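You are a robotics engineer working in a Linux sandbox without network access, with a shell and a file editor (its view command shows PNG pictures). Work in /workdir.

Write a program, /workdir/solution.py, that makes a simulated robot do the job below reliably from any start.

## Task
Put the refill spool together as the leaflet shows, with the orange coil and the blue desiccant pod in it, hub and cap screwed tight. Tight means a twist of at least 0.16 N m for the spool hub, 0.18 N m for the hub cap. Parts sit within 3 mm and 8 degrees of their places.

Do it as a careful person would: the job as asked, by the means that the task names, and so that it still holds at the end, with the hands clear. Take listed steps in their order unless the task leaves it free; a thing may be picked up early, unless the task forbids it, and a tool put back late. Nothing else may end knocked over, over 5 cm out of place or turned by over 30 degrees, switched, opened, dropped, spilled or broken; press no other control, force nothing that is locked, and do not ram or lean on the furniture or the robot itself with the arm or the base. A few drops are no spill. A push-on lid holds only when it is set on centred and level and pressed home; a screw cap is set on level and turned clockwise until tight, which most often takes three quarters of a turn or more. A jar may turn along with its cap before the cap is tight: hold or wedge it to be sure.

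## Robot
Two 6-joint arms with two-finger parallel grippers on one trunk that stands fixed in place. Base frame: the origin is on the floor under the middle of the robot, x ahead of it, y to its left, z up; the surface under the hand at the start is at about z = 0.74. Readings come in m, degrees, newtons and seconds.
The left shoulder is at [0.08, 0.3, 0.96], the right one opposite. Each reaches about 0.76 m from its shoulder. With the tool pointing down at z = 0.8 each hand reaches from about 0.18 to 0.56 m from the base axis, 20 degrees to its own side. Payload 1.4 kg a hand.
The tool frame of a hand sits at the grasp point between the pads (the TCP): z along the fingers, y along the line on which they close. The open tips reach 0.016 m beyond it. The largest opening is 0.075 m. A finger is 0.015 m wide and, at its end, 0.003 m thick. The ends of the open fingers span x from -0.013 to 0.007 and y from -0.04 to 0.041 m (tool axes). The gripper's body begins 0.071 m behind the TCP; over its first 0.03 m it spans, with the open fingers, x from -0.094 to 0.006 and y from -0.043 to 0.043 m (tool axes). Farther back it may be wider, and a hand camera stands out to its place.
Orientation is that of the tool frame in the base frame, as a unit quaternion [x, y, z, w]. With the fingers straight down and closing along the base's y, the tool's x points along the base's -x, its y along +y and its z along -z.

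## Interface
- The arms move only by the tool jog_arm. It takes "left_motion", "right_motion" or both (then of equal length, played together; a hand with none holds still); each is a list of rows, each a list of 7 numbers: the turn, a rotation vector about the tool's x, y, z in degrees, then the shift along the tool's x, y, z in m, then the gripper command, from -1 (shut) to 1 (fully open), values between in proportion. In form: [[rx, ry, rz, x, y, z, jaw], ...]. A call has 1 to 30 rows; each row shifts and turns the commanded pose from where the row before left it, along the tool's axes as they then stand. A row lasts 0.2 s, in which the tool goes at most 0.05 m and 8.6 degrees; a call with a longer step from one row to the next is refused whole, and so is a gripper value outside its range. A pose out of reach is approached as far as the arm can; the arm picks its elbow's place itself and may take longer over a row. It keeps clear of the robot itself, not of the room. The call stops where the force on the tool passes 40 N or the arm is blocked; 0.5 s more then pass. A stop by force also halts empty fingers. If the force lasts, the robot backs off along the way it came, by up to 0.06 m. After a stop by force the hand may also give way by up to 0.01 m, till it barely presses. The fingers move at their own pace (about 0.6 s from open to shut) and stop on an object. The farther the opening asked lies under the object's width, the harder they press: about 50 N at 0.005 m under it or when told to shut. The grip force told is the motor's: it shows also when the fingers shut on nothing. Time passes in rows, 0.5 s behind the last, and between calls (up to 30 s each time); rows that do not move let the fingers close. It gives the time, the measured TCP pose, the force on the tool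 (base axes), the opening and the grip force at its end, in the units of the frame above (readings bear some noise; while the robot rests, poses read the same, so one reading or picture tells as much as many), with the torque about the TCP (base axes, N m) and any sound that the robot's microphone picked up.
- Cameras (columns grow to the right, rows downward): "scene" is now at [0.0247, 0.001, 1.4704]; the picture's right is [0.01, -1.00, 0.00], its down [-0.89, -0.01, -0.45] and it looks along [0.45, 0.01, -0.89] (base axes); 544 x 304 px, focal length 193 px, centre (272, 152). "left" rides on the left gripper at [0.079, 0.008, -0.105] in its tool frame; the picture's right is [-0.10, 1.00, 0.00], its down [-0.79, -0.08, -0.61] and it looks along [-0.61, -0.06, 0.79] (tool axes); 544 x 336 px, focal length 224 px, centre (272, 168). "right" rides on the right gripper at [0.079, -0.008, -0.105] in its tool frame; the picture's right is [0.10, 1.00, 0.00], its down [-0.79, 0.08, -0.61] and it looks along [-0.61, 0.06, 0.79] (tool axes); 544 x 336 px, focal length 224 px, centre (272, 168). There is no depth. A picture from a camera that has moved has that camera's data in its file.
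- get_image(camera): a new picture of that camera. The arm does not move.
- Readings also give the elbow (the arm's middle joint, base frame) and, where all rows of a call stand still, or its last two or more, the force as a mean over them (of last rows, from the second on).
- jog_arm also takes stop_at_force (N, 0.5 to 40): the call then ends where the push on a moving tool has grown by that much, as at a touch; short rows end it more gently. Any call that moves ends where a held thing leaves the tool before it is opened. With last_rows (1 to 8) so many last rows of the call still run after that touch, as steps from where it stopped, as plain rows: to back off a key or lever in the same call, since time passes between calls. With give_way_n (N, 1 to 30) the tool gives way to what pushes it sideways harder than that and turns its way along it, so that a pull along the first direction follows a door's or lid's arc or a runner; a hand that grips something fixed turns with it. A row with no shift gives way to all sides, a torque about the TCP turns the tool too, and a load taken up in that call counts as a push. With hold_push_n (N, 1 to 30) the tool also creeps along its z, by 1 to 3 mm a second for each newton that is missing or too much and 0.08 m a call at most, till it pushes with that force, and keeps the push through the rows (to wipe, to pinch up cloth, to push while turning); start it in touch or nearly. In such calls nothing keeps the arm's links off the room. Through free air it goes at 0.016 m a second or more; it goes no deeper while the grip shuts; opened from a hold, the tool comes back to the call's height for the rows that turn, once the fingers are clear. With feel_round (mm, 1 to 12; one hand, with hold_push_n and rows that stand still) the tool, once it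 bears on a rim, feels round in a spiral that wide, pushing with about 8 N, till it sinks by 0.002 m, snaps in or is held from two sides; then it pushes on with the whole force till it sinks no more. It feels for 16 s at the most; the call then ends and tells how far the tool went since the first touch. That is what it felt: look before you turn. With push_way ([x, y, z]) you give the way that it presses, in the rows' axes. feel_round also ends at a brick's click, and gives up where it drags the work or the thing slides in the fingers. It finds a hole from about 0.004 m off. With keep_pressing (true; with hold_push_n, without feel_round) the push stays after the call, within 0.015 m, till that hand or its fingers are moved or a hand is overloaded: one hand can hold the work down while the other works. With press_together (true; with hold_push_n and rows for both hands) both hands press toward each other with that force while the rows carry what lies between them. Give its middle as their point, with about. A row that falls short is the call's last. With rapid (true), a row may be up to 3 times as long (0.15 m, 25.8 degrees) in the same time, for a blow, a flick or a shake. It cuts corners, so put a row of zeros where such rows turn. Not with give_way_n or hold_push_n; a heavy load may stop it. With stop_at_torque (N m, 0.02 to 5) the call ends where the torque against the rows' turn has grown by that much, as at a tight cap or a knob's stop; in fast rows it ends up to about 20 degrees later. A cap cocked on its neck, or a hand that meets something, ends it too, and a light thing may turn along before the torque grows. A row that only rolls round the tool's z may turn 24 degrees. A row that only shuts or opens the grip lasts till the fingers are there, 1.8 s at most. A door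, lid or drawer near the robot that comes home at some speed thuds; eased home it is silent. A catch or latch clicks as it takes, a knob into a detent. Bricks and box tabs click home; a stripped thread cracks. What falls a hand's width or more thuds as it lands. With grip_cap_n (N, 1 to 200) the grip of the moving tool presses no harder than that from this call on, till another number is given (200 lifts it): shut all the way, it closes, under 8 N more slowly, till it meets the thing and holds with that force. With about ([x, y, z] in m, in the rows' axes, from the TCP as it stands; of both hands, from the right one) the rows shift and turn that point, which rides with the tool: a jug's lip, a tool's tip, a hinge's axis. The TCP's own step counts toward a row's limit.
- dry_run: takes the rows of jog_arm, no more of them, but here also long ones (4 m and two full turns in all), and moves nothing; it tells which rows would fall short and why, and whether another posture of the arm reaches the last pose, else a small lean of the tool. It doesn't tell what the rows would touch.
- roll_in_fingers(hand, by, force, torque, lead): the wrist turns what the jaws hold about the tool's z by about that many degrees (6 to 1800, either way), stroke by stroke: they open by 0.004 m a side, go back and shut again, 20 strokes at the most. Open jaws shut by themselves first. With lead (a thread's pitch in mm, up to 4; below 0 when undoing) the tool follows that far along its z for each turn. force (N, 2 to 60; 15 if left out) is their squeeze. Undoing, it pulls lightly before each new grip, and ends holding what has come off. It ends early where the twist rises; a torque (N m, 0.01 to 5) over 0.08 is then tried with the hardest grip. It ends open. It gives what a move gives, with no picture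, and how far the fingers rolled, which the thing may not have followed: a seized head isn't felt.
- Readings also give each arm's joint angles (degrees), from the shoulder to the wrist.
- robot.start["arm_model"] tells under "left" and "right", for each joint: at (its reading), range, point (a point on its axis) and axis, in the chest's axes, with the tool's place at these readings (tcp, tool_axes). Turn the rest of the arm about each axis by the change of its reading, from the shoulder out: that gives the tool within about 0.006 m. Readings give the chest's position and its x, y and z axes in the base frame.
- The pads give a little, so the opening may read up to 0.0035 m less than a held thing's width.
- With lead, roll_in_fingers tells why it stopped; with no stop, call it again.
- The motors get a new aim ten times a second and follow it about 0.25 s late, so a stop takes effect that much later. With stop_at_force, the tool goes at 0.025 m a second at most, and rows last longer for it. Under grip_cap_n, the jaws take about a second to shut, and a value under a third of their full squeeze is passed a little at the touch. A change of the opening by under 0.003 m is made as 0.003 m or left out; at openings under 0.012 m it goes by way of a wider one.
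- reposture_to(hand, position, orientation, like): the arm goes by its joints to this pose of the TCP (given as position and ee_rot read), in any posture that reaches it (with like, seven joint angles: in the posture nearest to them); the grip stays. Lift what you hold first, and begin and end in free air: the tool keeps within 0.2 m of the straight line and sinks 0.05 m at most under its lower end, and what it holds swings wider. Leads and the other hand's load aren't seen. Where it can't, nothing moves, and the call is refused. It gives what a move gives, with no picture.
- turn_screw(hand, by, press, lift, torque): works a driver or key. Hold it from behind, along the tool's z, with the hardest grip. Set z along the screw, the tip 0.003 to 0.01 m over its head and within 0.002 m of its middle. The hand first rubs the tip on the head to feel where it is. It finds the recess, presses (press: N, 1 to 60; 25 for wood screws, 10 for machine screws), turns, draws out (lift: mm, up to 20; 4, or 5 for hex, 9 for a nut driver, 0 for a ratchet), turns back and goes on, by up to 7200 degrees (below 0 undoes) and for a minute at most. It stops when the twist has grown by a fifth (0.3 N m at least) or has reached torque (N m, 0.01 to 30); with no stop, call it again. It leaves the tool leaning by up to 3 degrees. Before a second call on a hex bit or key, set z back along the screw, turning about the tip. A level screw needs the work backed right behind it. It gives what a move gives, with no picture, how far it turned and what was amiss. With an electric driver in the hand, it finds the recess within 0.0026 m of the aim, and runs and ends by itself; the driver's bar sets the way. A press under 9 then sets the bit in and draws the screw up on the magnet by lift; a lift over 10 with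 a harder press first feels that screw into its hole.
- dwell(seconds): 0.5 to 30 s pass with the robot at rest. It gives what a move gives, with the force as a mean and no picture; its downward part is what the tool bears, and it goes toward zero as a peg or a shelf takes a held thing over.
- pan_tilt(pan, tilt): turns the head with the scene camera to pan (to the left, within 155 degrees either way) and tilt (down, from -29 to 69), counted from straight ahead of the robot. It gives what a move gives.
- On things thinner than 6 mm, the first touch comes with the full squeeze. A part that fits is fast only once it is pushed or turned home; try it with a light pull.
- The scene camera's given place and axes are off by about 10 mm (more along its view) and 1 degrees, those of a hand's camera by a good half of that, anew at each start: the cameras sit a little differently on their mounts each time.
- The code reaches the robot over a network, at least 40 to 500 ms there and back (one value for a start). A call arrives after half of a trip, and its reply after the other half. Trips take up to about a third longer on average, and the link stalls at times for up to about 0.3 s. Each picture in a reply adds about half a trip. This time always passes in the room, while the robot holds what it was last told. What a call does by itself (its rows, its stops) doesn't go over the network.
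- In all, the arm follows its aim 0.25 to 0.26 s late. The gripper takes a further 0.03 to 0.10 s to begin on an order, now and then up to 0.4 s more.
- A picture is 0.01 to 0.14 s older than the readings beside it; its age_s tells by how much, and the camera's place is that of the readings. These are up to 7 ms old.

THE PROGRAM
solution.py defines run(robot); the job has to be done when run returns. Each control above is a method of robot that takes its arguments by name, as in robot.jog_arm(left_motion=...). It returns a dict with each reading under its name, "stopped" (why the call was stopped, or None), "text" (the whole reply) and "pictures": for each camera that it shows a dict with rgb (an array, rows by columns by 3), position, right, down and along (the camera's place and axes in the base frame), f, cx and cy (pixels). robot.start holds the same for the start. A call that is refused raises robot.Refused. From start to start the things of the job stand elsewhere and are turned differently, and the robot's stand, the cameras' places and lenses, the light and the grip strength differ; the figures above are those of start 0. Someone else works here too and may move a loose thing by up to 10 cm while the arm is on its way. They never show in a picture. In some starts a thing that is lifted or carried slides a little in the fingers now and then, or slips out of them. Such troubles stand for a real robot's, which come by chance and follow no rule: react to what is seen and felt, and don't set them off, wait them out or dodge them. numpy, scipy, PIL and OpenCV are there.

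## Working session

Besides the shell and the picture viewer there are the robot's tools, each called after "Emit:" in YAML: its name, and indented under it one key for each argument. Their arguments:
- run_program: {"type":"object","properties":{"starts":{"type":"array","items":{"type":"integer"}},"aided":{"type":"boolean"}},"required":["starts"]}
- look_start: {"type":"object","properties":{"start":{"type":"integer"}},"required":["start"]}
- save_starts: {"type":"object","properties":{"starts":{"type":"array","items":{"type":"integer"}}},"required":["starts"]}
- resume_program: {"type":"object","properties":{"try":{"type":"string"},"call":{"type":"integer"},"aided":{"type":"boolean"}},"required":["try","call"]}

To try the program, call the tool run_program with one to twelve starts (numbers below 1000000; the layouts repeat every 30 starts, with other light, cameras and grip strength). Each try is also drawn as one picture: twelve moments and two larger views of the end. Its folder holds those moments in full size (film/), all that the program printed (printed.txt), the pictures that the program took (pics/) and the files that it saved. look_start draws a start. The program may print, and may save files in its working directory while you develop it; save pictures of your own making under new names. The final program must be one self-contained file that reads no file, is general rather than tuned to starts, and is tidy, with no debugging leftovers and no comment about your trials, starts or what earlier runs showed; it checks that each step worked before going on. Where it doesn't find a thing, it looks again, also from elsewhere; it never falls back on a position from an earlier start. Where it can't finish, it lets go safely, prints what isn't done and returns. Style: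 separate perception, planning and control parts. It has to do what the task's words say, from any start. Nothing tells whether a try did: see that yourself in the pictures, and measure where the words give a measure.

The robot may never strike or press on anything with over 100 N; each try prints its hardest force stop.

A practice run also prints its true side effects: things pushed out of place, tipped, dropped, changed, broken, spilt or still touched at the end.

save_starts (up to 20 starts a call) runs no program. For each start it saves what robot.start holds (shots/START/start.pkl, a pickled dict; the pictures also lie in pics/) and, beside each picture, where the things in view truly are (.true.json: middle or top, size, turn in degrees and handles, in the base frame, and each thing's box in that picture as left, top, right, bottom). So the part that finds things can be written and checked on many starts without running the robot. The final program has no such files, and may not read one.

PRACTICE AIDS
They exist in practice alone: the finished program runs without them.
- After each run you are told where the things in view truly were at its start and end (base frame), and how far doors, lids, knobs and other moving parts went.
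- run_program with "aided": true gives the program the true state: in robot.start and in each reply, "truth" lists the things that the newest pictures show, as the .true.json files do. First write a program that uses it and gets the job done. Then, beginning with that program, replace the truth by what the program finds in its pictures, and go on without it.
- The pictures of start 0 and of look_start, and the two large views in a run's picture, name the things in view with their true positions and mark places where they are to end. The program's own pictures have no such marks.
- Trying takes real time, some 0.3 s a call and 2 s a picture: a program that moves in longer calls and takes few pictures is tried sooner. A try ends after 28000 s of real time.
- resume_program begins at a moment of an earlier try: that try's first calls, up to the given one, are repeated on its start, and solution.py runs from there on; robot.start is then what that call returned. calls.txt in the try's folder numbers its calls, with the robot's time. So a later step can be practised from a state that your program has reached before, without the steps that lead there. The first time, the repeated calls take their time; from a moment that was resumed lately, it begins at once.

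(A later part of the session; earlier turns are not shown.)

```bash
cd /workdir && cat src/c_see.py
```

```text
# ======================================================================================
# Perception
# ======================================================================================

# A part is a stack of cylinders (radius, bottom, top) with a bore, about the z of its own
# frame. The steps are the outline as it shows, with rounded edges; height is the full one.
# Colours are counted against the table's.
Shape = namedtuple("Shape", "steps bore height colour")
WHITE, GREY, BLACK, BLUE = (1.0, 1.0, 1.0), (0.62, 0.66, 0.70), (0.27, 0.27, 0.28), (0.22, 0.36, 0.7)
SHAPES = {
    "base": Shape(((0.0660, 0.0008, 0.0021), (0.0160, 0.0021, 0.0165)), 0, 0.017, BLACK),
    "coil": Shape(((0.0568, 0.0008, 0.0331),), 0.0217, 0.034, (1.1, 0.52, 0.24)),
    "hub": Shape(((0.0203, 0.0006, 0.0430), (0.0197, 0.0430, 0.0534)), 0.0165, 0.054, GREY),
    "pod": Shape(((0.0140, 0.0008, 0.0491),), 0, 0.050, BLUE),
    "flange": Shape(((0.0657, 0.0008, 0.0031), (0.0255, 0.0031, 0.0118)), 0.0208, 0.012, BLACK),
    "cap": Shape(((0.0249, 0.0008, 0.0204),), 0, 0.021, (1.1, 0.9, 0.25)),
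}
ROLLERS = ("hub", "pod")

# The edge of a finger as the hand's camera sees it: tool x, thickness, tool z.
FINGER_EDGE = np.array([(-44.3, 2.0, -27.5), (-17.7, 0.2, 1.6), (-5.2, 0.1, 15.5), (4.8, 0.3, 15.9),
                        (5.5, 2.8, 16.0), (5.6, 7.4, -10.5), (5.9, 23.4, -49.9)]) / 1000
FINGER_ROOT = np.array([(6, 28, -68), (6, 0, -68), (-70, 0, -60)]) / 1000
GRIPPER_FRONT = np.array([(6, -60, -54), (6, 60, -54), (6, 60, -75), (6, -60, -75)]) / 1000

# What one picture tells about a part: its pose, the share of its outline that was found
# there, and the residuals slope @ offset + miss for small offsets from that pose.
Sighting = namedtuple("Sighting", "name view pose support count slope miss")


def radius_of(name):
    return SHAPES[name].steps[0][0]


def extent_of(name):
    """The radius of the patch of table that a part may cover, standing or lying."""
    return np.hypot(radius_of(name), SHAPES[name].height / 2) if name in ROLLERS else radius_of(name)


def middle_of(name, pose):
    return pose[..., :3, 3] + pose[..., :3, 2] * SHAPES[name].height / 2


def standing(place, z=TABLE):
    return frame(position=(place[0], place[1], z))


def lying(name, place, yaw):
    """A part on its side with its top towards yaw; its own x points up."""
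    axis = np.array([np.cos(yaw), np.sin(yaw), 0])
    middle = np.array([place[0], place[1], TABLE + radius_of(name)])
    return frame(np.column_stack([UP, np.cross(axis, UP), axis]), middle - axis * SHAPES[name].height / 2)


def reversed_part(name, pose):
    """The same part turned end for end."""
    return pose @ frame(about(0, np.pi), (0, 0, SHAPES[name].height))


def tilt_of(pose):
    return np.arccos(np.clip(pose[2, 2], -1, 1))


def nudged(pose, offset):
    """A part's pose after a shift along its x, y, z and a tilt about its x, y."""
    return pose @ small_frame(np.append(offset, 0))


def offset_between(pose, other):
    local = inverse(pose) @ other
    return np.append(local[:3, 3], (-local[1, 2], local[0, 2]))


def given_pose(picture):
    axes = np.column_stack([picture["right"], picture["down"], picture["along"]])
    return frame(Rotation.from_matrix(axes).as_matrix(), picture["position"])


def filled(mask):
    """A mask with each of its patches filled out to its convex hull."""
    hulls = np.zeros(mask.shape, np.uint8)
    for contour in cv2.findContours(mask.astype(np.uint8), cv2.RETR_EXTERNAL, cv2.CHAIN_APPROX_SIMPLE)[0]:
        cv2.fillConvexPoly(hulls, cv2.convexHull(contour), 1)
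    return hulls > 0


class View:
    """A picture with its camera's pose, balanced so that the table is white."""

    def __init__(self, picture, pose, covered=()):
        rgb = np.asarray(picture["rgb"], np.float32)
        self.pose, self.focal = pose, picture["f"]
        self.centre = np.array([picture["cx"], picture["cy"]]) - 0.5
        self.size = np.array(rgb.shape[1::-1])
        hidden = np.zeros(rgb.shape[:2], np.uint8)
        for points in covered:
            cv2.fillConvexPoly(hidden, cv2.convexHull(self.pixels(points).round().astype(np.int32)), 1)
        self.clear = 1 - cv2.dilate(hidden, np.ones((7, 7), np.uint8))
        self.rgb = rgb / self._table_colour(rgb)
        red, _, blue = np.moveaxis(cv2.GaussianBlur(self.rgb, (0, 0), 1.0), -1, 0)
        self.blueness = (blue - red) / (blue + red + 0.1)

    def _table_colour(self, rgb):
        grid = np.mgrid[0:self.size[0]:4, 0:self.size[1]:4].reshape(2, -1).T
        rays = self.rays(grid) @ self.pose[:3, :3].T
        spots = self.pose[:3, 3] + rays * (TABLE - self.pose[2, 3]) / np.minimum(rays[:, 2:], -1e-3)
        colours = rgb[grid[:, 1], grid[:, 0]]
        usable = (np.ptp(colours, axis=1) < 0.4 * colours.max(axis=1)) & self.shows(grid)
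        near = usable & (abs(spots[:, 0] - 0.52) < 0.2) & (abs(spots[:, 1]) < 0.55)
        colours = colours[near if near.sum() > 300 else usable]
        brightness = colours.sum(axis=1)
        return np.median(colours[brightness >= np.percentile(brightness, 40)], axis=0)

    def pixels(self, points):
        """Where points given in the camera's frame show."""
        return self.focal * points[..., :2] / np.maximum(points[..., 2:], 1e-3) + self.centre

    def project(self, points):
        return self.pixels(carry(inverse(self.pose), points))

    def rays(self, pixels):
        return np.column_stack([(pixels - self.centre) / self.focal, np.ones(len(pixels))])

    def shows(self, pixels, border=3):
        inside = ((pixels >= border) & (pixels < self.size - border)).all(axis=-1)
        index = np.clip(pixels.round(), 0, self.size - 1).astype(int)
        return inside & (self.clear[index[..., 1], index[..., 0]] > 0)

    @cached_property
    def layers(self):
        """What edges are sought in: the colours, their blueness and the pod without its windows."""
        return np.dstack([self.rgb, 2 * self.blueness, self.tones["pod"].astype(np.float32)])

    @cached_property
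    def tones(self):
        """For the table and for each part, the pixels that have its colour."""
        red, green, blue = np.moveaxis(cv2.GaussianBlur(self.rgb, (0, 0), 0.8), -1, 0)
        blueness = self.blueness
        black = (np.maximum(red, blue) < 0.45) & (abs(blueness) < 0.15)
        pod = filled(ndimage.binary_closing((blueness > 0.15) & (blue > green), iterations=2))
        return {"base": black, "flange": black, "pod": pod,
                "coil": (green < 0.62 * red) & (blue < 0.45 * red) & (red > 0.35),
                "cap": (green > 0.65 * red) & (green < 1.05 * red) & (blue < 0.58 * green) & (red > 0.35),
                "hub": (blueness > 0.025) & (blue > 0.25) & ~ndimage.binary_dilation(pod, iterations=4),
                "table": (blueness < 0.025) & (blueness > -0.07) & (green > 0.5)}


def sample(image, pixels):
    pixels = pixels.astype(np.float32)
    return cv2.remap(image, pixels[..., 0], pixels[..., 1], cv2.INTER_LINEAR, borderMode=cv2.BORDER_REPLICATE)


def find_edges(layers, pixels, normals, channels, reach):
    """Along each normal, where its own mix of layers drops most, and by how much.

    Colour is blurred more than brightness, so within a short reach any sharp change counts.
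    """
    steps = np.arange(-reach - 3, reach + 3.01, 0.5)
    lines = pixels[:, None] + steps[:, None] * normals[:, None]
    across = normals[:, None, ::-1] * [-1, 1]
    profiles = sum(sample(layers, lines + k * across) for k in (-1, 0, 1)) / 3
    change = ndimage.gaussian_filter1d(profiles, 1.4 if reach <= 2 else 2.4, axis=1, order=1)
    drop = np.linalg.norm(change[..., :4], axis=2) if reach <= 2 else -np.einsum("nsc,nc->ns", change, channels)
    peaks = (drop >= np.roll(drop, 1, axis=1)) & (drop >= np.roll(drop, -1, axis=1)) & (abs(steps) <= reach)
    score = np.where(peaks, drop * np.exp(-0.5 * (steps / reach) ** 2), -np.inf)
    rows, best = np.arange(len(pixels)), np.clip(score.argmax(axis=1), 5, len(steps) - 6)
    before, at, after = (drop[rows, best + k] for k in (-1, 0, 1))
    offsets = steps[best] + 0.25 * (before - after) / np.minimum(before - 2 * at + after, -1e-9)
    contrast = ((profiles[rows, best - 5] - profiles[rows, best + 5]) * channels).sum(axis=1)
    return np.where(peaks[rows, best], offsets, 0), contrast * peaks[rows, best]


def jacobian(function, x, step=1e-5):
    value = function(x)
    return value, np.column_stack([(function(x + step * e) - value) / step for e in np.eye(len(x))])


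def robust_fit(residuals, x, spread, scale, rounds=3):
    """Gauss-Newton for pixel residuals with outliers, drawn to zero by the spread of x."""
    for _ in range(rounds):
        miss, slope = jacobian(residuals, x)
        weights = 1 / (scale ** 2 + miss ** 2)
        normal = slope.T @ (slope * weights[:, None]) + np.diag(spread ** -2.0)
        x = x - np.linalg.solve(normal, slope.T @ (weights * miss) + x / spread ** 2)
    return x


def finger_points(profile, gap, side):
    return (profile + [0, gap / 2, 0]) * [1, side, 1]


def fit_mount(pictures, gap, nominal):
    """Where a hand's camera truly sits in the tool frame, from the fingers' outline."""
    view = View(pictures[0], frame())
    darkness = -np.percentile([np.max(p["rgb"], axis=2) for p in pictures], 70, axis=0).astype(np.float32)
    image = np.dstack([darkness / -np.percentile(darkness, 30)] * 3)
    shares = np.concatenate([i + (np.arange(n) + 0.5) / n for i, n in enumerate((10, 5, 3, 1, 8, 10))])
    edge, onward = (np.column_stack([np.interp(s, np.arange(7), c) for c in FINGER_EDGE.T])
                    for s in (shares, shares + 0.01))
    points, ahead = (np.vstack([finger_points(e, gap, side) for side in (-1, 1)]) for e in (edge, onward))

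    def shown(x, which=points):
        return view.pixels(carry(inverse(nominal @ small_frame(x)), which))

    x, spread = np.zeros(6), np.array([0.006] * 3 + [0.6 * DEG] * 3)
    for reach in (30, 20, 12, 8, 4, 2.5, 2, 2):
        pixels = shown(x)
        normals = unit(shown(x, ahead) - pixels)[:, ::-1] * [1, -1] * np.repeat([-1, 1], len(edge))[:, None]
        offsets, contrast = find_edges(image, pixels, normals, np.full((len(points), 3), 1 / 3), reach)
        found, good = pixels + offsets[:, None] * normals, contrast > 0.15
        x = robust_fit(lambda y: ((shown(y) - found) * normals).sum(axis=1)[good], x, spread, 0.2 * reach)
    if np.mean(good & (abs(offsets) < 0.7)) < 0.7:
        raise Trouble("the fingers do not show in their camera")
    return nominal @ small_frame(x)


def outline(shape, eye):
    """Points on a part's rims and flanks, with their tangents, in the part's own frame."""
    rims = [(radius, z) for radius, *ends in shape.steps for z in ends]
    if shape.bore:
        rims += [(shape.bore, shape.steps[0][1]), (shape.bore, shape.steps[-1][2])]
    points, tangents = [], []
    for radius, z in rims:
        turns = about(2, np.linspace(0, 2 * np.pi, int(1500 * radius) + 30, endpoint=False))
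        points.append(turns @ (radius, 0, z))
        tangents.append(turns[:, :, 1])
    for radius, bottom, top in shape.steps:
        heights = np.arange(bottom + 0.002, top - 0.001, 0.002)
        for sign in (-1, 1):
            angle = np.arctan2(eye[1], eye[0]) + sign * np.arccos(min(1, radius / np.hypot(*eye[:2])))
            points.append(about(2, angle) @ (radius, 0, 0) + np.outer(heights, UP))
            tangents.append(np.tile(UP, (len(heights), 1)))
    return np.vstack(points), np.vstack(tangents)


def depths(shape, eye, rays):
    """How far rays from the eye go before they meet a part, all in the part's own frame."""
    a, b, c = (rays[:, :2] ** 2).sum(axis=1) + 1e-12, rays[:, :2] @ eye[:2], eye[:2] @ eye[:2]
    walls = [(*step, -1) for step in shape.steps] + [(shape.bore, shape.steps[0][1], shape.steps[-1][2], 1)]
    nearest = np.full(len(rays), np.inf)
    for radius, bottom, top, side in walls:
        square = b * b - a * (c - radius ** 2)
        depth = (side * np.sqrt(np.maximum(square, 0)) - b) / a
        z = eye[2] + depth * rays[:, 2]
        nearest = np.where((square > 0) & (depth > 0) & (z >= bottom) & (z <= top), np.minimum(nearest, depth), nearest)
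    for radius, *ends in shape.steps:
        for z in ends:
            depth = (z - eye[2]) / np.where(rays[:, 2] == 0, 1e-9, rays[:, 2])
            square = (a * depth + 2 * b) * depth + c
            hit = (depth > 0) & (square <= radius ** 2) & (square >= shape.bore ** 2)
            nearest = np.where(hit, np.minimum(nearest, depth), nearest)
    return nearest


def seen_depths(view, name, pose, pixels):
    camera = inverse(pose) @ view.pose
    return depths(SHAPES[name], camera[:3, 3], view.rays(pixels) @ camera[:3, :3].T)


def contrast_channel(colour, behind):
    """The mix of a view's layers that drops by one from a colour to what lies behind it."""
    if {colour, behind} == {GREY, WHITE}:
        return np.array([-0.35, -0.35, -0.35, 8.0, 0]) * (1 if colour == GREY else -1)
    step = np.subtract(colour, behind)
    mix = step if {BLACK, BLUE} & {colour, behind} else step - step.mean()
    return np.append(mix / max(mix @ step, 1e-9), (0, 0.5 * ((colour == BLUE) - (behind == BLUE))))


def silhouette(view, name, pose, others):
    """A part's visible outline: own points, pixels, outward normals and colour channels."""
    local = inverse(view.pose) @ pose
    points, tangents = outline(SHAPES[name], inverse(local)[:3, 3])
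    spots = carry(local, points)
    pixels = view.pixels(spots)
    normals = unit(view.pixels(carry(local, points + 1e-4 * tangents)) - pixels + 1e-9)[:, ::-1] * [1, -1]
    ahead, astern = (np.isfinite(seen_depths(view, name, pose, pixels + k * normals)) for k in (0.15, -0.15))
    normals[ahead] *= -1
    keep = (ahead != astern) & (spots[:, 2] > 0.03) & view.shows(pixels)
    points, spots, pixels, normals = points[keep], spots[keep], pixels[keep], normals[keep]
    outside = np.array([np.full(len(points), 9.0)] + [seen_depths(view, *other, pixels + 1.5 * normals)
                                                      for other in others.items()])
    inside = np.min([outside[0]] + [seen_depths(view, *other, pixels - 1.5 * normals)
                                    for other in others.items()], axis=0)
    behind = [WHITE] + [SHAPES[other].colour for other in others]
    channels = np.array([contrast_channel(SHAPES[name].colour, b) for b in behind])[outside.argmin(axis=0)]
    keep = (np.minimum(inside, outside.min(axis=0)) > spots[:, 2] - 0.003) & channels.any(axis=1)
    return points[keep], pixels[keep], normals[keep], channels[keep]


def trace(view, name, guess, spread, others, reaches=(10, 6, 3, 2, 2)):
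    """Fit a part's outline to a picture, starting from a guess that may be off by spread."""
    others = {other: pose for other, pose in others.items() if other != name}
    x, eye = np.zeros(5), inverse(view.pose)
    for reach in reaches:
        points, pixels, normals, channels = silhouette(view, name, nudged(guess, x), others)
        if len(points) < 12:
            return None
        offsets, contrast = find_edges(view.layers, pixels, normals, channels, reach)
        found, good = pixels + offsets[:, None] * normals, contrast > 0.25
        if good.sum() < 10:
            return None

        def residuals(pose):
            return ((view.pixels(carry(eye @ pose, points)) - found) * normals).sum(axis=1)[good]

        x = robust_fit(lambda y: residuals(nudged(guess, y)), x, np.asarray(spread), 0.3 * reach, 2)
    pose = nudged(guess, x)
    miss, slope = jacobian(lambda y: residuals(nudged(pose, y)), np.zeros(5))
    table = np.linalg.qr(np.column_stack([slope, miss]) / np.hypot(0.7, 1.5 * miss)[:, None], mode="r")
    count = int((abs(miss) < 1).sum())
    return Sighting(name, view, pose, count / len(points), count, table[:5, :5], table[:5, 5])


def softened(sighting, shift, tilt):
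    """The same sighting, trusted only as far as its camera's pose is known."""
    lever = (inverse(sighting.pose) @ sighting.view.pose)[:3, 3]
    wobble = np.zeros((5, 6))
    wobble[:3, :3] = shift * np.eye(3)
    wobble[:3, 3:] = tilt * np.cross(np.eye(3), lever)
    wobble[3:, 3:5] = tilt * np.eye(2)
    noise = sighting.slope @ wobble
    whitener = np.linalg.inv(np.linalg.cholesky(np.eye(5) + noise @ noise.T))
    return sighting._replace(slope=whitener @ sighting.slope, miss=whitener @ sighting.miss)


def misfit(sighting, pose):
    return sighting.slope @ offset_between(sighting.pose, pose) + sighting.miss


def combine(sightings, guess, spread):
    """The pose that suits several sightings of a part best."""
    sightings = [softened(s, 0.0004, 0.1 * DEG) for s in sightings]

    def residuals(x):
        return np.concatenate([misfit(s, nudged(guess, x * spread)) for s in sightings] + [x])

    return nudged(guess, least_squares(residuals, np.zeros(5)).x * spread)


class Chart:
    """A map of the table top from the head camera: where parts may be, and what else stands there."""

    CELL = 0.004
    X, Y = np.mgrid[0.1:0.95:CELL, -0.68:0.68:CELL]

    def __init__(self, view, poses):
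        light = cv2.GaussianBlur(view.rgb.mean(axis=2), (0, 0), 1.0)
        plain = view.tones["table"] & (np.hypot(*np.gradient(light)) < 0.022)
        plain = ndimage.binary_opening(self.flatten(view, plain, TABLE)[0] > 0.5, self.disc(0.02))
        among_parts = abs(self.X - np.median([pose[0, 3] for pose in poses.values()])) < 0.03
        bare = ndimage.binary_propagation(plain & among_parts & (abs(self.Y) < 0.5), mask=plain)
        if not bare.any():
            raise Trouble("the table does not show")
        top = self.hull(bare)
        pixels = view.project(np.dstack([self.X, self.Y, np.full(self.X.shape, TABLE)])).reshape(-1, 2)
        parts = np.any([np.isfinite(seen_depths(view, *item, pixels)) for item in poses.items()], axis=0)
        parts = ndimage.binary_dilation(parts.reshape(self.X.shape), self.disc(0.025))
        labels, _ = ndimage.label(ndimage.binary_opening(top & ~bare & ~parts, self.disc(0.03)))
        things = np.zeros(top.shape, bool)
        for label in np.unique(labels[(self.X > 0.8) & (labels > 0)]):
            things |= self.hull(labels == label)
        self.field = ndimage.binary_dilation(top, self.disc(0.04)) & ~ndimage.binary_erosion(things, self.disc(0.02))
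        self.room = self.CELL * ndimage.distance_transform_edt(np.pad(top & ~things, 1))[1:-1, 1:-1]
        self.clearance = self.CELL * (ndimage.distance_transform_edt(~things) - ndimage.distance_transform_edt(things))

    @classmethod
    def disc(cls, radius):
        reach = int(radius / cls.CELL)
        return np.hypot(*np.mgrid[-reach:reach + 1, -reach:reach + 1]) * cls.CELL <= radius

    @classmethod
    def around(cls, place, radius):
        return np.hypot(cls.X - place[0], cls.Y - place[1]) < radius

    @staticmethod
    def hull(layer):
        cells = np.argwhere(layer)[:, ::-1].astype(np.int32)
        return cv2.fillConvexPoly(np.zeros(layer.shape, np.uint8), cv2.convexHull(cells), 1) > 0

    @classmethod
    def flatten(cls, view, image, z):
        """A picture laid on a level plane, and where the camera sees that plane."""
        pixels = view.project(np.dstack([cls.X, cls.Y, np.full(cls.X.shape, z)])).clip(-10, 5000)
        shown = view.shows(pixels, 1).astype(np.float32)
        return sample(image.astype(np.float32), pixels) * shown, shown

    @classmethod
    def at(cls, layer, points):
        index = ((np.asarray(points)[..., :2] - (cls.X[0, 0], cls.Y[0, 0])) / cls.CELL).round().astype(int)
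        index = np.clip(index, 0, np.array(cls.X.shape) - 1)
        return layer[index[..., 0], index[..., 1]]


def blobs(view, name, field, level=TABLE, count=2):
    """The likeliest places of a part on the table, by its colour and size."""
    shape, radius = SHAPES[name], max(radius_of(name), 0.018)
    z = level + min(shape.height / 2, 0.022) * (shape.colour != BLACK)
    (tone, shown), (table, _) = (Chart.flatten(view, view.tones[key], z) for key in (name, "table"))

    def share(layer, inner, outer):
        kernel = Chart.disc(outer).astype(np.float32)
        kernel -= np.pad(Chart.disc(inner), int(outer / Chart.CELL) - int(inner / Chart.CELL))
        sums = [cv2.filter2D(a, -1, kernel / kernel.sum(), borderType=cv2.BORDER_CONSTANT) for a in (layer, shown)]
        return sums[0] / np.maximum(sums[1], 0.3)

    wide, ring = radius > 0.05, (radius + 0.008, radius + 0.022)
    score = share(tone, 0.026 * wide, radius) - 0.6 * share(tone, *ring) - 0.4 * (1 - share(table, *ring))
    if wide:
        score -= 0.4 * abs(share(tone, 0, 0.013) - (shape.bore == 0))
    score *= field
    places = []
    while len(places) < count and score.max() > 0.35:
        best = np.unravel_index(score.argmax(), score.shape)
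        place, value = np.array([Chart.X[best], Chart.Y[best]]), float(score[best])
        score[Chart.around(place, radius + 0.015)] = 0
        if name == "pod":
            seed, near = ((tone > 0.5) & Chart.around(place, distance) for distance in (0.01, 0.07))
            patch = ndimage.binary_propagation(seed, mask=near)
            place = np.array([Chart.X[patch].mean(), Chart.Y[patch].mean()]) if patch.any() else place
        places.append((place, value))
    return places


def survey(view, names, field):
    """Rough places of parts in a wide view; no two of them get the same spot."""
    options = sorted(((score, name, place) for name in names for place, score in blobs(view, name, field)),
                     key=lambda option: -option[0])
    places = {}
    for score, name, place in options:
        taken = any(np.linalg.norm(place - spot) < max(radius_of(name), radius_of(other), 0.025)
                    for other, spot in places.items())
        if score > 0.45 and name not in places and not taken:
            places[name] = place
    return places


def spread_on_table(pose, slack=0.015, depth=0.002, tilt=0.5 * DEG):
    """How far the pose of a part that rests on the table may be off."""
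    if abs(pose[2, 2]) > 0.7:
        return np.array([slack, slack, depth, tilt, tilt])
    return np.array([depth, slack, slack, 20 * DEG, tilt])


def search(view, name, field, others, depth=0.002, tilt=0.5 * DEG, level=TABLE):
    """Find a part anywhere on a level in a picture, standing, tipped or on its side."""
    best = None
    for place, score in blobs(view, name, field, level):
        guesses = [standing(place, level)]
        if name in ROLLERS:
            guesses += [raised(lying(name, place, yaw), level - TABLE) for yaw in np.arange(0, 180, 30) * DEG]
        if tilt > 5 * DEG:
            guesses += [guesses[0] @ frame(about(2, yaw) @ about(0, 2 * tilt)) for yaw in np.arange(0, 360, 60) * DEG]
        for guess in guesses:
            reach = np.clip(0.012 * view.focal / np.linalg.norm(guess[:3, 3] - view.pose[:3, 3]), 3, 16)
            sighting = trace(view, name, guess, spread_on_table(guess, 0.015, depth, tilt), others,
                             (reach, reach, 0.3 * reach + 2, 3, 2, 2))
            if sighting and sighting.support > 0.5:
                merit = score + sighting.support
                if best is None or merit > best[0]:
                    best = merit, sighting


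def is_clear(sighting, support=0.7, count=25):
    return sighting is not None and sighting.support >= support and sighting.count >= count


def lowest_point(name, pose):
    return middle_of(name, pose)[2] - (SHAPES[name].height / 2 * abs(pose[2, 2]) + radius_of(name) * np.sin(tilt_of(pose)))


def is_propped(name, pose):
    """Whether a part rests on something else than the bare table."""
    return abs(np.sin(2 * tilt_of(pose))) > 0.1 or lowest_point(name, pose) > TABLE + 0.006


def search_all(view, name, field, others):
    """Find a loose part on the table, or else propped up on other parts."""
    flat = search(view, name, field, others)
    if is_clear(flat, 0.85):
        return flat
    crowded = np.any([Chart.around(middle_of(other, pose), extent_of(name) + extent_of(other))
                      for other, pose in others.items() if other != name], axis=0)
    propped = [search(view, name, field & crowded, others, 0.012, 10 * DEG, TABLE + height) for height in (0.012, 0.04)]
    propped = [sighting for sighting in propped if is_clear(sighting, 0.1 + flat.support if flat else 0.7)
               and -0.006 < lowest_point(name, sighting.pose) - TABLE < 0.075]
    return max(propped, key=lambda sighting: sighting.support, default=flat)


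def overlap(view, name, pose, others):
    """How well the patch of a part's colour covers what would show of it at a pose, from 0 to 1."""
    pixels = view.project(middle_of(name, pose)[None]).round() + np.mgrid[-70:71, -70:71].reshape(2, -1).T
    pixels = pixels[view.shows(pixels)]
    hidden = np.min([seen_depths(view, *other, pixels) for other in others.items()], axis=0)
    expected = seen_depths(view, name, pose, pixels) < hidden
    seen = view.tones[name][pixels[:, 1].astype(int), pixels[:, 0].astype(int)]
    return (expected & seen).sum() / max((expected | seen).sum(), 50)


def flank_profile(view, image, name, pose, heights):
    """The mean of a picture along the rings of a part's flank at these heights."""
    eye = (inverse(pose) @ view.pose)[:3, 3]
    turns = about(2, np.arctan2(eye[1], eye[0]) + np.linspace(-50, 50, 21) * DEG)
    points = (turns @ (0.98 * radius_of(name), 0, 0))[:, None] + np.outer(heights, UP)
    pixels = view.project(carry(pose, points.reshape(-1, 3))).reshape(len(turns), -1, 2)
    shown = view.shows(pixels).all(axis=1)
    return sample(image, pixels)[shown].mean(axis=0) if shown.sum() > 5 else None


def top_mark(view, name, pose):
    """How plainly the top of a pose looks like the part's top, or None if it is out of view.

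    The hub's neck has thread lines, and the pod's windows keep farther from its top.
    """
    if name == "pod":
        profile = flank_profile(view, view.blueness, name, pose, SHAPES[name].height - np.arange(0.008, 0.012, 0.0005))
        return None if profile is None else np.exp(20 * profile.mean())
    light = np.log(view.rgb.mean(axis=2) + 0.05)
    profile = flank_profile(view, light, name, pose, SHAPES[name].height - np.arange(0.002, 0.014, 0.00025))
    return None if profile is None else (profile - ndimage.gaussian_filter1d(profile, 4, mode="nearest"))[5:-3].std()


def calibrate(models, shots, places):
    """Fit the arms' errors and the parts' places to sightings: (side, joints, mount, sighting)."""
    sides, names = list(models), list(places)
    shots = [(*shot[:3], softened(shot[3], 0.0005, 0.15 * DEG)) for shot in shots]
    spread = np.concatenate([ArmModel.SPREAD] * len(sides) + [np.full(2 * len(names), 0.03)])
    middle = np.concatenate([np.zeros(18 * len(sides))] + [places[name] for name in names])

    def unpack(x):
        errors, spots = np.split(middle + x * spread, [18 * len(sides)])
        return ({side: ArmModel(models[side].kinematics, e) for side, e in zip(sides, errors.reshape(-1, 18))},
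                dict(zip(names, spots.reshape(-1, 2))))

    def residuals(x):
        fitted, spots = unpack(x)
        return np.concatenate([
            misfit(s, s.view.pose @ inverse(fitted[side].forward(q) @ mount) @ standing(spots[s.name]))
            for side, q, mount, s in shots])

    x = np.concatenate([models[side].errors for side in sides] + [places[name] for name in names])
    x = (x - middle) / spread
    for tolerance in (30, 10, 4, 3):
        miss, slope = jacobian(residuals, x, 1e-4)
        weights = np.repeat(1 / (1 + (miss.reshape(-1, 5) ** 2).sum(axis=1) / tolerance ** 2), 5)
        x -= np.linalg.solve(slope.T @ (slope * weights[:, None]) + np.eye(len(x)), slope.T @ (weights * miss) + x)
    return (*unpack(x), np.linalg.norm(residuals(x).reshape(-1, 5), axis=1))


def hand_view(picture, tool, mount, gap):
    """The view of a hand's camera, with the gripper masked out."""
    profile = np.vstack([FINGER_EDGE, FINGER_ROOT])
    covered = [finger_points(profile, gap, side) for side in (-1, 1)] + [GRIPPER_FRONT]
    return View(picture, tool @ mount, [carry(inverse(mount), points) for points in covered])
```

```bash
cd /workdir && cat src/d_plan.py src/e_ctrl.py
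```

```text
# ======================================================================================
# Planning
# ======================================================================================

# How a part is taken: how far the finger tips reach below its top, how far from its axis,
# the width between the pads, the opening beforehand and the squeeze in newtons.
Grip = namedtuple("Grip", "depth offset width opening force")
GRIPS = {
    "base": Grip(0.010, 0, 0.032, 0.054, 30),
    "coil": Grip(0.016, 0.0385, 0.036, 0.056, 40),
    "hub": Grip(0.015, 0, 0.040, 0.062, 60),
    "pod": Grip(0.009, 0, 0.028, 0.048, 12),
    "flange": Grip(0.0065, 0, 0.051, 0.069, 30),
    "cap": Grip(0.013, 0, 0.049, 0.070, 60),
}
TIP, PAD = 0.0157, 0.006
CAMERA = np.array([0.079, 0, -0.105])
TOP_LEANS = np.array([5, 10, 15, 20, 25, 30, 35, 40]) * DEG
SIDE_LEANS = np.array([-50, -45, 50, 55]) * DEG
FLAT_LEANS = np.array([-50, -55, -60, -70, -80, 100, 110, 120, 130, -130]) * DEG
SPINS = frame(about(2, np.arange(0, 360, 10) * DEG))
SCREW_LEANS = np.array([10, 15, 20]) * DEG

Transfer = namedtuple("Transfer", "cost side hold pick place target")


def hand_points(gap):
    """Points on the fingers and on the rest of the hand, in the tool frame."""
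    finger = np.array([(5, 2, 16), (-5, 2, 16), (6, 6, 3), (-17, 3, 2), (6, 8, -10), (-12, 8, -12), (-31, 3, -13),
                       (6, 15, -30), (-20, 12, -30), (-45, 4, -28), (6, 24, -50), (-30, 22, -50), (-65, 8, -50)]) / 1000
    body = np.mgrid[-0.094:0.006:5j, -0.05:0.05:5j, -0.071:-0.071:1j].reshape(3, -1).T
    camera = np.mgrid[0.057:0.101:2j, -0.028:0.028:3j, -0.127:-0.085:2j].reshape(3, -1).T
    wrist = np.mgrid[-0.094:0.0:2j, -0.04:0.04:2j, -0.2:-0.1:2j].reshape(3, -1).T
    return np.vstack([finger_points(finger, gap, side) for side in (-1, 1)]), np.vstack([body, camera, wrist])


def part_points(name):
    rim = about(2, np.arange(12) * 30 * DEG) @ (radius_of(name), 0, 0)
    return np.vstack([rim, rim + SHAPES[name].steps[0][2] * UP])


def distance_to(points, name, pose):
    local = carry(inverse(pose), points)
    out = np.hypot(local[..., 0], local[..., 1])
    return np.min([np.hypot(np.maximum(out - radius, 0), np.maximum(abs(local[..., 2] - (low + high) / 2)
                                                                    - (high - low) / 2, 0))
                   for radius, low, high in SHAPES[name].steps], axis=0)


def hold_for(name, lean, side=1):
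    """A part's pose in the tool frame when the hand leans this much against its axis."""
    grip, height = GRIPS[name], SHAPES[name].height
    level, reach = (height - grip.depth, TIP) if abs(lean) < 44 * DEG else (0.66 * height, PAD)
    return frame(position=(0, 0, reach)) @ inverse(frame(tool_axes(0, lean), (0, side * grip.offset, level)))


def backed_off(tool, height=0.035, back=0.05):
    """The pose from which the hand's camera looks at what the hand is about to take."""
    return shifted(tool, height * UP - back * tool[..., :3, 2])


class Planner:
    """Chooses arms, grips, spots and ways, from the chart and the parts' poses."""

    def __init__(self, models, chart, poses):
        self.models, self.chart, self.poses = models, chart, poses

    def room(self, points, skip=()):
        """How far sets of points keep from the parts and from the tall things on the table."""
        room = Chart.at(self.chart.clearance, points) + 0.25 * np.minimum(points[..., 2] - TABLE, 0.25) - 0.008
        for name, pose in self.poses.items():
            if name not in skip:
                room = np.minimum(room, distance_to(points, name, pose))
        return room.min(axis=-1)

    def hand_room(self, tools, gap, skip=()):
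        """The hand's clearance; its fingers may come near the table and the skipped parts."""
        fingers, rest = (carry(tools, points) for points in hand_points(gap))
        return np.min([self.room(fingers, skip) - 0.002, fingers[..., 2].min(axis=-1) - TABLE + 0.008,
                       self.room(rest, skip) - 0.005, rest[..., 2].min(axis=-1) - TABLE - 0.008], axis=0)

    def strain(self, side, tools, gap, skip=()):
        """How awkward it is to work at these tool poses; infinite where it can't be done."""
        model = self.models[side]
        margin = np.min([model.margin(t) for t in (tools, raised(tools, 0.08), backed_off(tools))], axis=0)
        cost = np.full(margin.shape, np.inf)
        within = margin > 1.5 * DEG
        if within.any():
            room, q = self.hand_room(tools[within], gap, skip), model.backward(tools[within])
            cost[within] = (np.where(room > 0, 3 * np.maximum(0, 1 - room / 0.01), np.inf)
                            + 3 * np.maximum(0, 1 - margin[within] / (12 * DEG)) + 0.3 * abs(q[:, 5]) + 0.5 * abs(q[:, 4]))
        return cost

    def tool_for(self, side, name, hold, poses, skip=()):
        """For each of a part's poses, the least strain and the tool pose that has it."""
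        tools = poses[:, None] @ SPINS @ inverse(hold)
        level = (abs(tools[..., 2, 1]) < 0.1) | (abs(poses[:, None, 2, 2]) > 0.7)
        level &= tools[..., 2, 2] < -0.4
        cost = np.full(level.shape, np.inf)
        cost[level] = self.strain(side, tools[level], GRIPS[name].opening, (name, *skip))
        best = cost.argmin(axis=1)
        return cost.min(axis=1), tools[np.arange(len(poses)), best]

    def transfer(self, name, start, targets, penalties=0, sides=SIDES, skip=(), top_leans=TOP_LEANS):
        """The easiest way for one hand to take a part and set it at one of the targets."""
        upright = [pose[2, 2] > 0.7 for pose in (start, targets[0])]
        leans = (FLAT_LEANS, SIDE_LEANS, top_leans)[sum(upright)]
        best = None
        for side, lean, wall in product(sides, leans, (1, -1) if GRIPS[name].offset else (1,)):
            hold = hold_for(name, lean, wall)
            (taking,), (pick,) = self.tool_for(side, name, hold, start[None])
            taking += 4 * abs(lean - 17 * DEG) * all(upright)
            if np.isfinite(taking) and (best is None or taking < best.cost):
                setting, places = self.tool_for(side, name, hold, targets, skip)
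                costs = taking + setting + penalties
                index = costs.argmin()
                if np.isfinite(costs[index]) and (best is None or costs[index] < best.cost):
                    best = Transfer(costs[index], side, hold, pick, places[index], targets[index])
        return best

    def ease_of_taking(self, name, poses, leans, sides):
        walls = (1, -1) if GRIPS[name].offset else (1,)
        return np.min([self.tool_for(side, name, hold_for(name, lean, wall), poses)[0] + 2 * (abs(lean) > 26 * DEG)
                       for side, lean, wall in product(sides, leans, walls)], axis=0)

    def approach(self, name, near, sides, leans):
        """A move on the table that brings a part closer to standing ready for one of these arms."""
        start = self.poses[name]
        places, spare = self.spots(name)
        if not len(places):
            return None
        crowding = 2 * np.maximum(0, 1 - spare / 0.04) + 2 * np.linalg.norm(places - near, axis=1)
        targets = np.array([standing(place) for place in places])
        ease = self.ease_of_taking(name, targets, leans[1::2], sides)
        plan = self.transfer(name, start, targets, crowding + ease)
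        if name not in ROLLERS or tilt_of(start) < 45 * DEG or (plan and plan.cost < 6):
            return plan
        best = np.argsort(crowding + np.minimum(ease, 9))[:20]
        targets = np.array([lying(name, places[i], yaw) for i in best for yaw in np.arange(0, 360, 30) * DEG])
        ease = self.ease_of_taking(name, targets, SIDE_LEANS, SIDES)
        turned = self.transfer(name, start, targets, np.repeat(crowding[best], 12) + 2 * ease + 2)
        return min((p for p in (plan, turned) if p), key=lambda p: p.cost, default=None)

    def resting_place(self, side, name, hold, near):
        """The easiest pose on the table for a held part, and the tool pose for it."""
        places, spare = self.spots(name, 0.012)
        costs = 2 * np.maximum(0, 1 - spare / 0.04) + 5 * np.linalg.norm(places - near, axis=1)
        targets = [(cost, standing(place)) for cost, place in zip(costs, places)]
        if name in ROLLERS:
            targets += [(costs[i] + 3, lying(name, places[i], yaw))
                        for i in np.argsort(costs)[:20] for yaw in np.arange(0, 360, 30) * DEG]
        if targets:
            strains, tools = self.tool_for(side, name, hold, np.array([target for _, target in targets]))
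            best = (strains + [cost for cost, _ in targets]).argmin()
            if np.isfinite(strains[best]):
                return targets[best][1], tools[best]
        raise Trouble(f"there is no place to put the {name} down")

    def stroke(self, side, name, pose, hold, skip):
        """The longest clockwise turn that a hand can give a part: its first pose and its angle."""
        model = self.models[side]
        tools = pose @ SPINS @ inverse(hold)
        rolls = model.backward(tools)[:, 5]
        tools, rolls = tools[np.argsort(-rolls)], -np.sort(-rolls)
        free = (abs(rolls) < 100 * DEG) & (model.margin(tools) > 3 * DEG) & (model.margin(raised(tools, 0.04)) > 0)
        free &= self.hand_room(tools, GRIPS[name].opening, (name, *skip)) > 0.005
        runs, count = ndimage.label(free)
        if not count:
            return tools[0], 0.0
        longest = runs == np.bincount(runs)[1:].argmax() + 1
        return tools[longest][0], (longest.sum() - 1) * 10 * DEG

    def screwing_strain(self, side, place):
        """How awkward it is for an arm to turn the hub and the cap at a place."""
        pose, hold = standing(place, TABLE + 0.01), hold_for("hub", SCREW_LEANS[1])
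        first, angle = self.stroke(side, "hub", pose, hold, SHAPES)
        if angle < 90 * DEG:
            return np.inf
        return 2 * (190 * DEG - angle) + 3 * max(0, 1 - self.models[side].margin(first) / (15 * DEG))

    def building_spots(self):
        """Places to build the spool on and their costs; the first is where the base lies."""
        places, spare = self.spots("base", 0.012)
        near = abs(places[:, 1]) < 0.25
        places, spare = np.vstack([self.poses["base"][:2, 3], places[near]]), np.append(0.03, spare[near])
        strains = np.sort([[self.screwing_strain(side, place) for side in SIDES] for place in places])
        costs = strains[:, 0] + 0.5 * np.minimum(strains[:, 1], 5) + 2 * np.maximum(0, 1 - spare / 0.03)
        return np.array([standing(place) for place in places]), costs

    def spots(self, name, gap=0.03):
        """Places on the table that have room for a part, and how much they have to spare."""
        places = np.mgrid[0.28:0.62:0.03, -0.48:0.49:0.04].reshape(2, -1).T
        spare = Chart.at(self.chart.room, places) - 0.01
        for other, pose in self.poses.items():
            if other != name:
                spare = np.minimum(spare, np.linalg.norm(places - middle_of(other, pose)[:2], axis=1) - extent_of(other))
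        spare -= extent_of(name) + gap
        return places[spare > 0], spare[spare > 0]

    def way(self, side, start, goal, gap, held=None):
        """Poses from start to goal over everything on the table; held is (name, hold)."""
        model = self.models[side]
        points = np.vstack(hand_points(gap) + ((carry(held[1], part_points(held[0])),) if held else ()))

        def lifted(pose, height):
            return raised(pose, max(0, TABLE + height - carry(pose, points)[:, 2].min()))

        def leg(a, b):
            first, last = model.backward(a), model.backward(b)
            shares = np.linspace(0, 1, int(max(np.abs(last - first).max() / (6 * DEG), apart(a, b)[0] / 0.03)) + 2)[1:]
            swung = model.forward(first + np.outer(shares, last - first))
            straight = frame(swung[:, :3, :3], a[:3, 3] + np.outer(shares, b[:3, 3] - a[:3, 3]))
            return list(np.where((model.margin(straight) > 0)[:, None, None], straight, swung))

        ways = []
        for height, pull in [(0.03, 0), (0.06, 0)] * bool(held) + [(0.085, 0), (0.085, 0.06), (0.085, 0.12)]:
            up, over = lifted(start, height), lifted(goal, height)
            stops = [up, over] if not pull else [up] + [self._pulled(model, p, pull) for p in (up, over)] + [over]
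            poses = [lifted(pose, height) for a, b in zip(stops, stops[1:]) for pose in leg(a, b)]
            room = self.room(carry(np.array(poses), points))
            wanted = min(room[0], room[-1], 0.02) if height > 0.08 else 0.024
            ways.append((min(room.min() - wanted, 0) - 0.01 * pull, leg(start, up) + poses + leg(over, goal)))
            if ways[-1][0] > -0.004:
                return ways[-1][1]
        return max(ways[-3:], key=lambda way: way[0])[1]

    @staticmethod
    def _pulled(model, pose, distance):
        pulled = shifted(pose, (-distance, 0, 0.5 * distance))
        return pulled if model.margin(pulled) > 0 else pose

    def viewpoints(self, side, point, distances, yaws=np.arange(-100, 101, 20), leans=(-10, 0, 10, 20, 30, 40)):
        """Reachable, clear tool poses whose camera has a point well in view."""
        model = self.models[side]
        yaws, leans, distances = np.array(list(product(yaws, leans, distances))).T
        axes = tool_axes(model.heading(point) + yaws * DEG, leans * DEG)
        tools = frame(axes, point - distances[:, None] * axes[:, :, 2])
        tools = tools[model.margin(tools) > 4 * DEG]
        return tools[self.hand_room(tools, 0.075) > 0.012] if len(tools) else tools

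    def close_view(self, point, distance, slant, across):
        """The arm and tool pose that best show a point, at a slant from above and square to a direction."""
        options = []
        for side in SIDES:
            tools = self.viewpoints(side, point, (distance, 1.25 * distance))
            if len(tools):
                q, sights = self.models[side].backward(tools), carry(tools, CAMERA[None])[:, 0] - point
                costs = (3 * abs(unit(sights) @ across) + 2 * abs(np.arccos(unit(sights)[:, 2]) - slant)
                         + 8 * np.linalg.norm(sights, axis=1) + abs(q) @ (0.3, 0, 0, 0, 0.3, 0.2))
                options.append((costs.min(), side, tools[costs.argmin()]))
        if not options:
            raise OutOfReach("no hand gets near enough to look")
        return min(options, key=lambda option: option[0])[1:]

    def beside(self, side, tool):
        """A pose next to a tool pose, from which the camera sees past a wide part in the hand."""
        tools = shifted(tool, np.outer((0.12, -0.12), tool[:3, 1]) + 0.01 * UP)
        merits = np.minimum(self.models[side].margin(tools), 5 * DEG) + np.minimum(self.hand_room(tools, 0.13), 0.03)
        return tools[(merits + 0.01 * SIGN[side] * tools[:, 1, 3]).argmax()]

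    def calibration_views(self, side, names, count=9):
        """Views of the wide parts that differ most in the arm's joints."""
        tools = np.vstack([self.viewpoints(side, middle_of(name, self.poses[name]), (0.14, 0.2, 0.28))
                           for name in names])
        tools = tools[(tools[:, 2, 3] > TABLE + 0.115) & (tools[:, 0, 3] > 0.25)]
        tools = tools[(self.hand_room(tools, 0.075) > 0.045) & (tools[:, 1, 3] * SIGN[side] > -0.12)]
        if not len(tools):
            return []
        joints = self.models[side].backward(tools) * [1.5, 1.5, 1.5, 1, 1, 0.7]
        distance, chosen = np.linalg.norm(joints - joints.mean(axis=0), axis=1), []
        for _ in range(count):
            chosen.append(distance.argmax())
            gaps = np.linalg.norm(joints - joints[chosen[-1]], axis=1)
            distance = gaps if len(chosen) == 1 else np.minimum(distance, gaps)
        return [tools[i] for i in sorted(set(chosen), key=lambda i: joints[i, 5] * SIGN[side])]


def parked(side):
    return frame(tool_axes(SIGN[side] * 45 * DEG, 0), (0.25, SIGN[side] * 0.52, 0.96))


# ======================================================================================
# Control
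# ======================================================================================

class Link:
    """The connection to the robot; it keeps the newest readings and the commanded poses."""

    def __init__(self, robot):
        self.robot, self.readings = robot, robot.start
        self.aims = {side: self.pose(side) for side in SIDES}

    def call(self, name, **arguments):
        try:
            reply = getattr(self.robot, name)(**arguments)
        except self.robot.Refused as refusal:
            raise Trouble(f"{name} was refused: {refusal}") from refusal
        if "left_position" in reply:
            self.readings = reply
        return reply

    def picture(self, camera):
        return self.call("get_image", camera=camera)["pictures"][camera]

    def pose(self, side):
        return frame(Rotation.from_quat(self.readings[side + "_ee_rot"]).as_matrix(), self.readings[side + "_position"])

    def jog(self, side, goals, jaw, **options):
        """Command one arm through poses, one row each or more for long steps."""
        poses = [self.aims[side]]
        for goal in goals:
            start, (distance, angle) = poses[-1], apart(poses[-1], goal)
            count = int(max(distance / 0.045, angle / (8 * DEG))) + 1
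            poses += [blend(start, goal, i / count) for i in range(1, count + 1)]
        for first in range(0, len(poses) - 1, 30):
            part = np.array(poses[first:first + 31])
            steps = inverse(part[:-1]) @ part[1:]
            rows = np.column_stack([turn_of(steps[:, :3, :3]) / DEG, steps[:, :3, 3], np.full(len(steps), jaw)])
            stopped = self.call("jog_arm", **{side + "_motion": rows.tolist()}, **options)["stopped"]
            self.aims[side] = part[-1]
            if stopped:
                self.aims = {either: self.pose(either) for either in SIDES}
                raise Trouble(f"the {side} arm was {stopped}")


class Arm:
    """One arm with its hand and camera.

    The joints are springs with friction. The motors' aim is kept here, and is set beyond the
    goal by the lag that friction causes and by the stretch that a wanted force needs.
    """

    STIFFNESS = np.array([80.0, 80.0, 80.0, 10.0, 10.0, 10.0])
    LAG = np.array([[0.38, 1.2, 0.5, 0.5, 0.5, 0.55], [0.38, 1.5, 0.8, 0.8, 0.55, 0.6]]) * DEG
    FULL_GAP = 0.075

    def __init__(self, link, side):
        self.link, self.side = link, side
        start = link.robot.start
        self.kinematics = Kinematics(start["arm_model"][side], np.round(start["chest position"], 3))
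        self.model = ArmModel(self.kinematics)
        self.given_mount = inverse(link.pose(side)) @ given_pose(start["pictures"][side])
        self.mount = self.given_mount
        self.lag = self.LAG.copy()
        self.opening = self.FULL_GAP
        self.held = self.hold = None
        self.weight = 0.0

    # ---- readings

    def joints(self):
        return self.kinematics.backward(self.link.pose(self.side))

    def aim(self):
        return self.kinematics.backward(self.link.aims[self.side])

    def pose(self):
        return self.model.forward(self.joints())

    def gap(self):
        return self.link.readings[self.side + "_finger_gap"]

    def is_holding(self):
        return self.held is not None and self.gap() > 0.7 * GRIPS[self.held].width

    def part_pose(self):
        return self.pose() @ self.hold

    def snapshot(self):
        """A picture of the hand's camera with the joint angles at which it was taken."""
        picture = self.link.picture(self.side)
        return picture, self.kinematics.backward(given_pose(picture) @ inverse(self.given_mount))

    def view_of(self, picture, q):
        return hand_view(picture, self.model.forward(q), self.mount, self.gap())

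    def look(self):
        return self.view_of(*self.snapshot())

    # ---- aims

    def play(self, aims, **options):
        """Send the motors through these joint aims."""
        jaw = np.clip(2 * self.opening / self.FULL_GAP - 1, -1, 1)
        self.link.jog(self.side, self.kinematics.forward(np.array(aims)), jaw, **options)

    def bearing(self, q, press=0.0):
        """The aim at which the joints rest at q, with the load in the hand and a downward push."""
        tool = self.kinematics.forward(q)
        point = middle_of(self.held, tool @ self.hold) if self.held else tool[:3, 3]
        return q + self.kinematics.joint_torques(q, point, (self.weight - press) * UP) / self.STIFFNESS

    def lead(self, way):
        """How far the aims must run ahead of joints that are to move this way."""
        return np.clip(way / (0.1 * DEG), -1, 1) * np.where(way > 0, *self.lag)

    def follow(self, poses, press=0.0, learn=False):
        """Take the tool through poses, let the joints come to rest and ease off the lead."""
        path = np.vstack([self.joints(), self.model.backward(np.array(poses))])
        ways = np.diff(path, axis=0) * min(len(poses), 4)
        aims = [self.bearing(q, press) + self.lead(way) for q, way in zip(path[1:], ways)]
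        first = [self.bearing(path[0], press) + 0.7 * self.lead(ways[0])] * (len(poses) > 1)
        self.play(first + aims + aims[-1:] * 2 + [self.bearing(path[-1], press)])
        if learn:
            short = path[-1] - self.joints()
            self.lag += 0.35 * np.array([short * (ways[-1] > 0.1 * DEG), -short * (ways[-1] < -0.1 * DEG)])
            self.lag = np.clip(self.lag, 0.3 * self.LAG, 2 * self.LAG)

    def slide(self, goal, step=0.008, press=0.0, learn=False):
        """Move the tool along a straight line."""
        start = self.pose()
        distance, angle = apart(start, goal)
        count = int(max(distance, angle * 0.2) / step) + 1
        self.follow([blend(start, goal, i / count) for i in range(1, count + 1)], press, learn)

    def settle(self, goal, point=(0, 0, TIP), within=0.0005, tries=6):
        """Creep up on a goal until a point of the tool is this near to it, seen from above."""
        point = np.array([point], float)
        wanted = carry(goal, point)[0]
        shares, ways = np.zeros(6), np.zeros(6)
        for _ in range(tries):
            q, pose = self.joints(), self.pose()
            error = wanted - carry(pose, point)[0]
            near = abs(error[2]) < 0.0015 and apart(pose, goal)[1] < 0.7 * DEG
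            if near and np.hypot(*error[:2]) < within:
                break
            way = self.model.backward(goal) - q
            if near and np.hypot(*error[:2]) < 0.002:
                slope = jacobian(lambda x: carry(self.model.forward(q + np.r_[0, 0, 0, x, 0]), point)[0, :2], np.zeros(2))[1]
                way = np.r_[0, 0, 0, np.linalg.solve(slope, error[:2]), 0]
            way *= abs(way) > np.array([0.04, 0.07, 0.07, 0.07, 0.07, 0.2]) * DEG
            shares = np.where(way * ways > 0, shares + 0.18, 0.8)
            ways = way
            self.play([self.bearing(q + way) + shares * self.lead(10 * way)] * 3 + [self.bearing(q + way)])
        return wanted - carry(self.pose(), point)[0]

    def bear_down(self, *forces):
        """Change the push on what the tool rests on, step by step so that none acts sideways."""
        for force in forces:
            self.play([self.bearing(self.joints(), force)] * 2)

    def orbit(self, centre, angles):
        """The tool's poses on its way round the upright line through a point."""
        return frame(about(2, angles), centre) @ shifted(self.pose(), -centre)

    def twist(self, press):
        """The clockwise torque on the held part, friction included, by the wrist's lag and as read."""
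        q = self.joints()
        way = (self.model.backward(self.orbit(self.part_pose()[:3, 3], -0.01)) - q) / 0.01
        torques = self.STIFFNESS * (self.aim() - self.bearing(q, press))
        return (torques[3:] @ way[3:] + self.link.readings[self.side + "_wrist_torque"][2]) / 2

    # ---- fingers

    def set_opening(self, opening, **options):
        self.opening = opening
        self.play([self.aim()] * 2, **options)

    def shut(self, force):
        self.set_opening(0, grip_cap_n=force)
        return self.gap()
```

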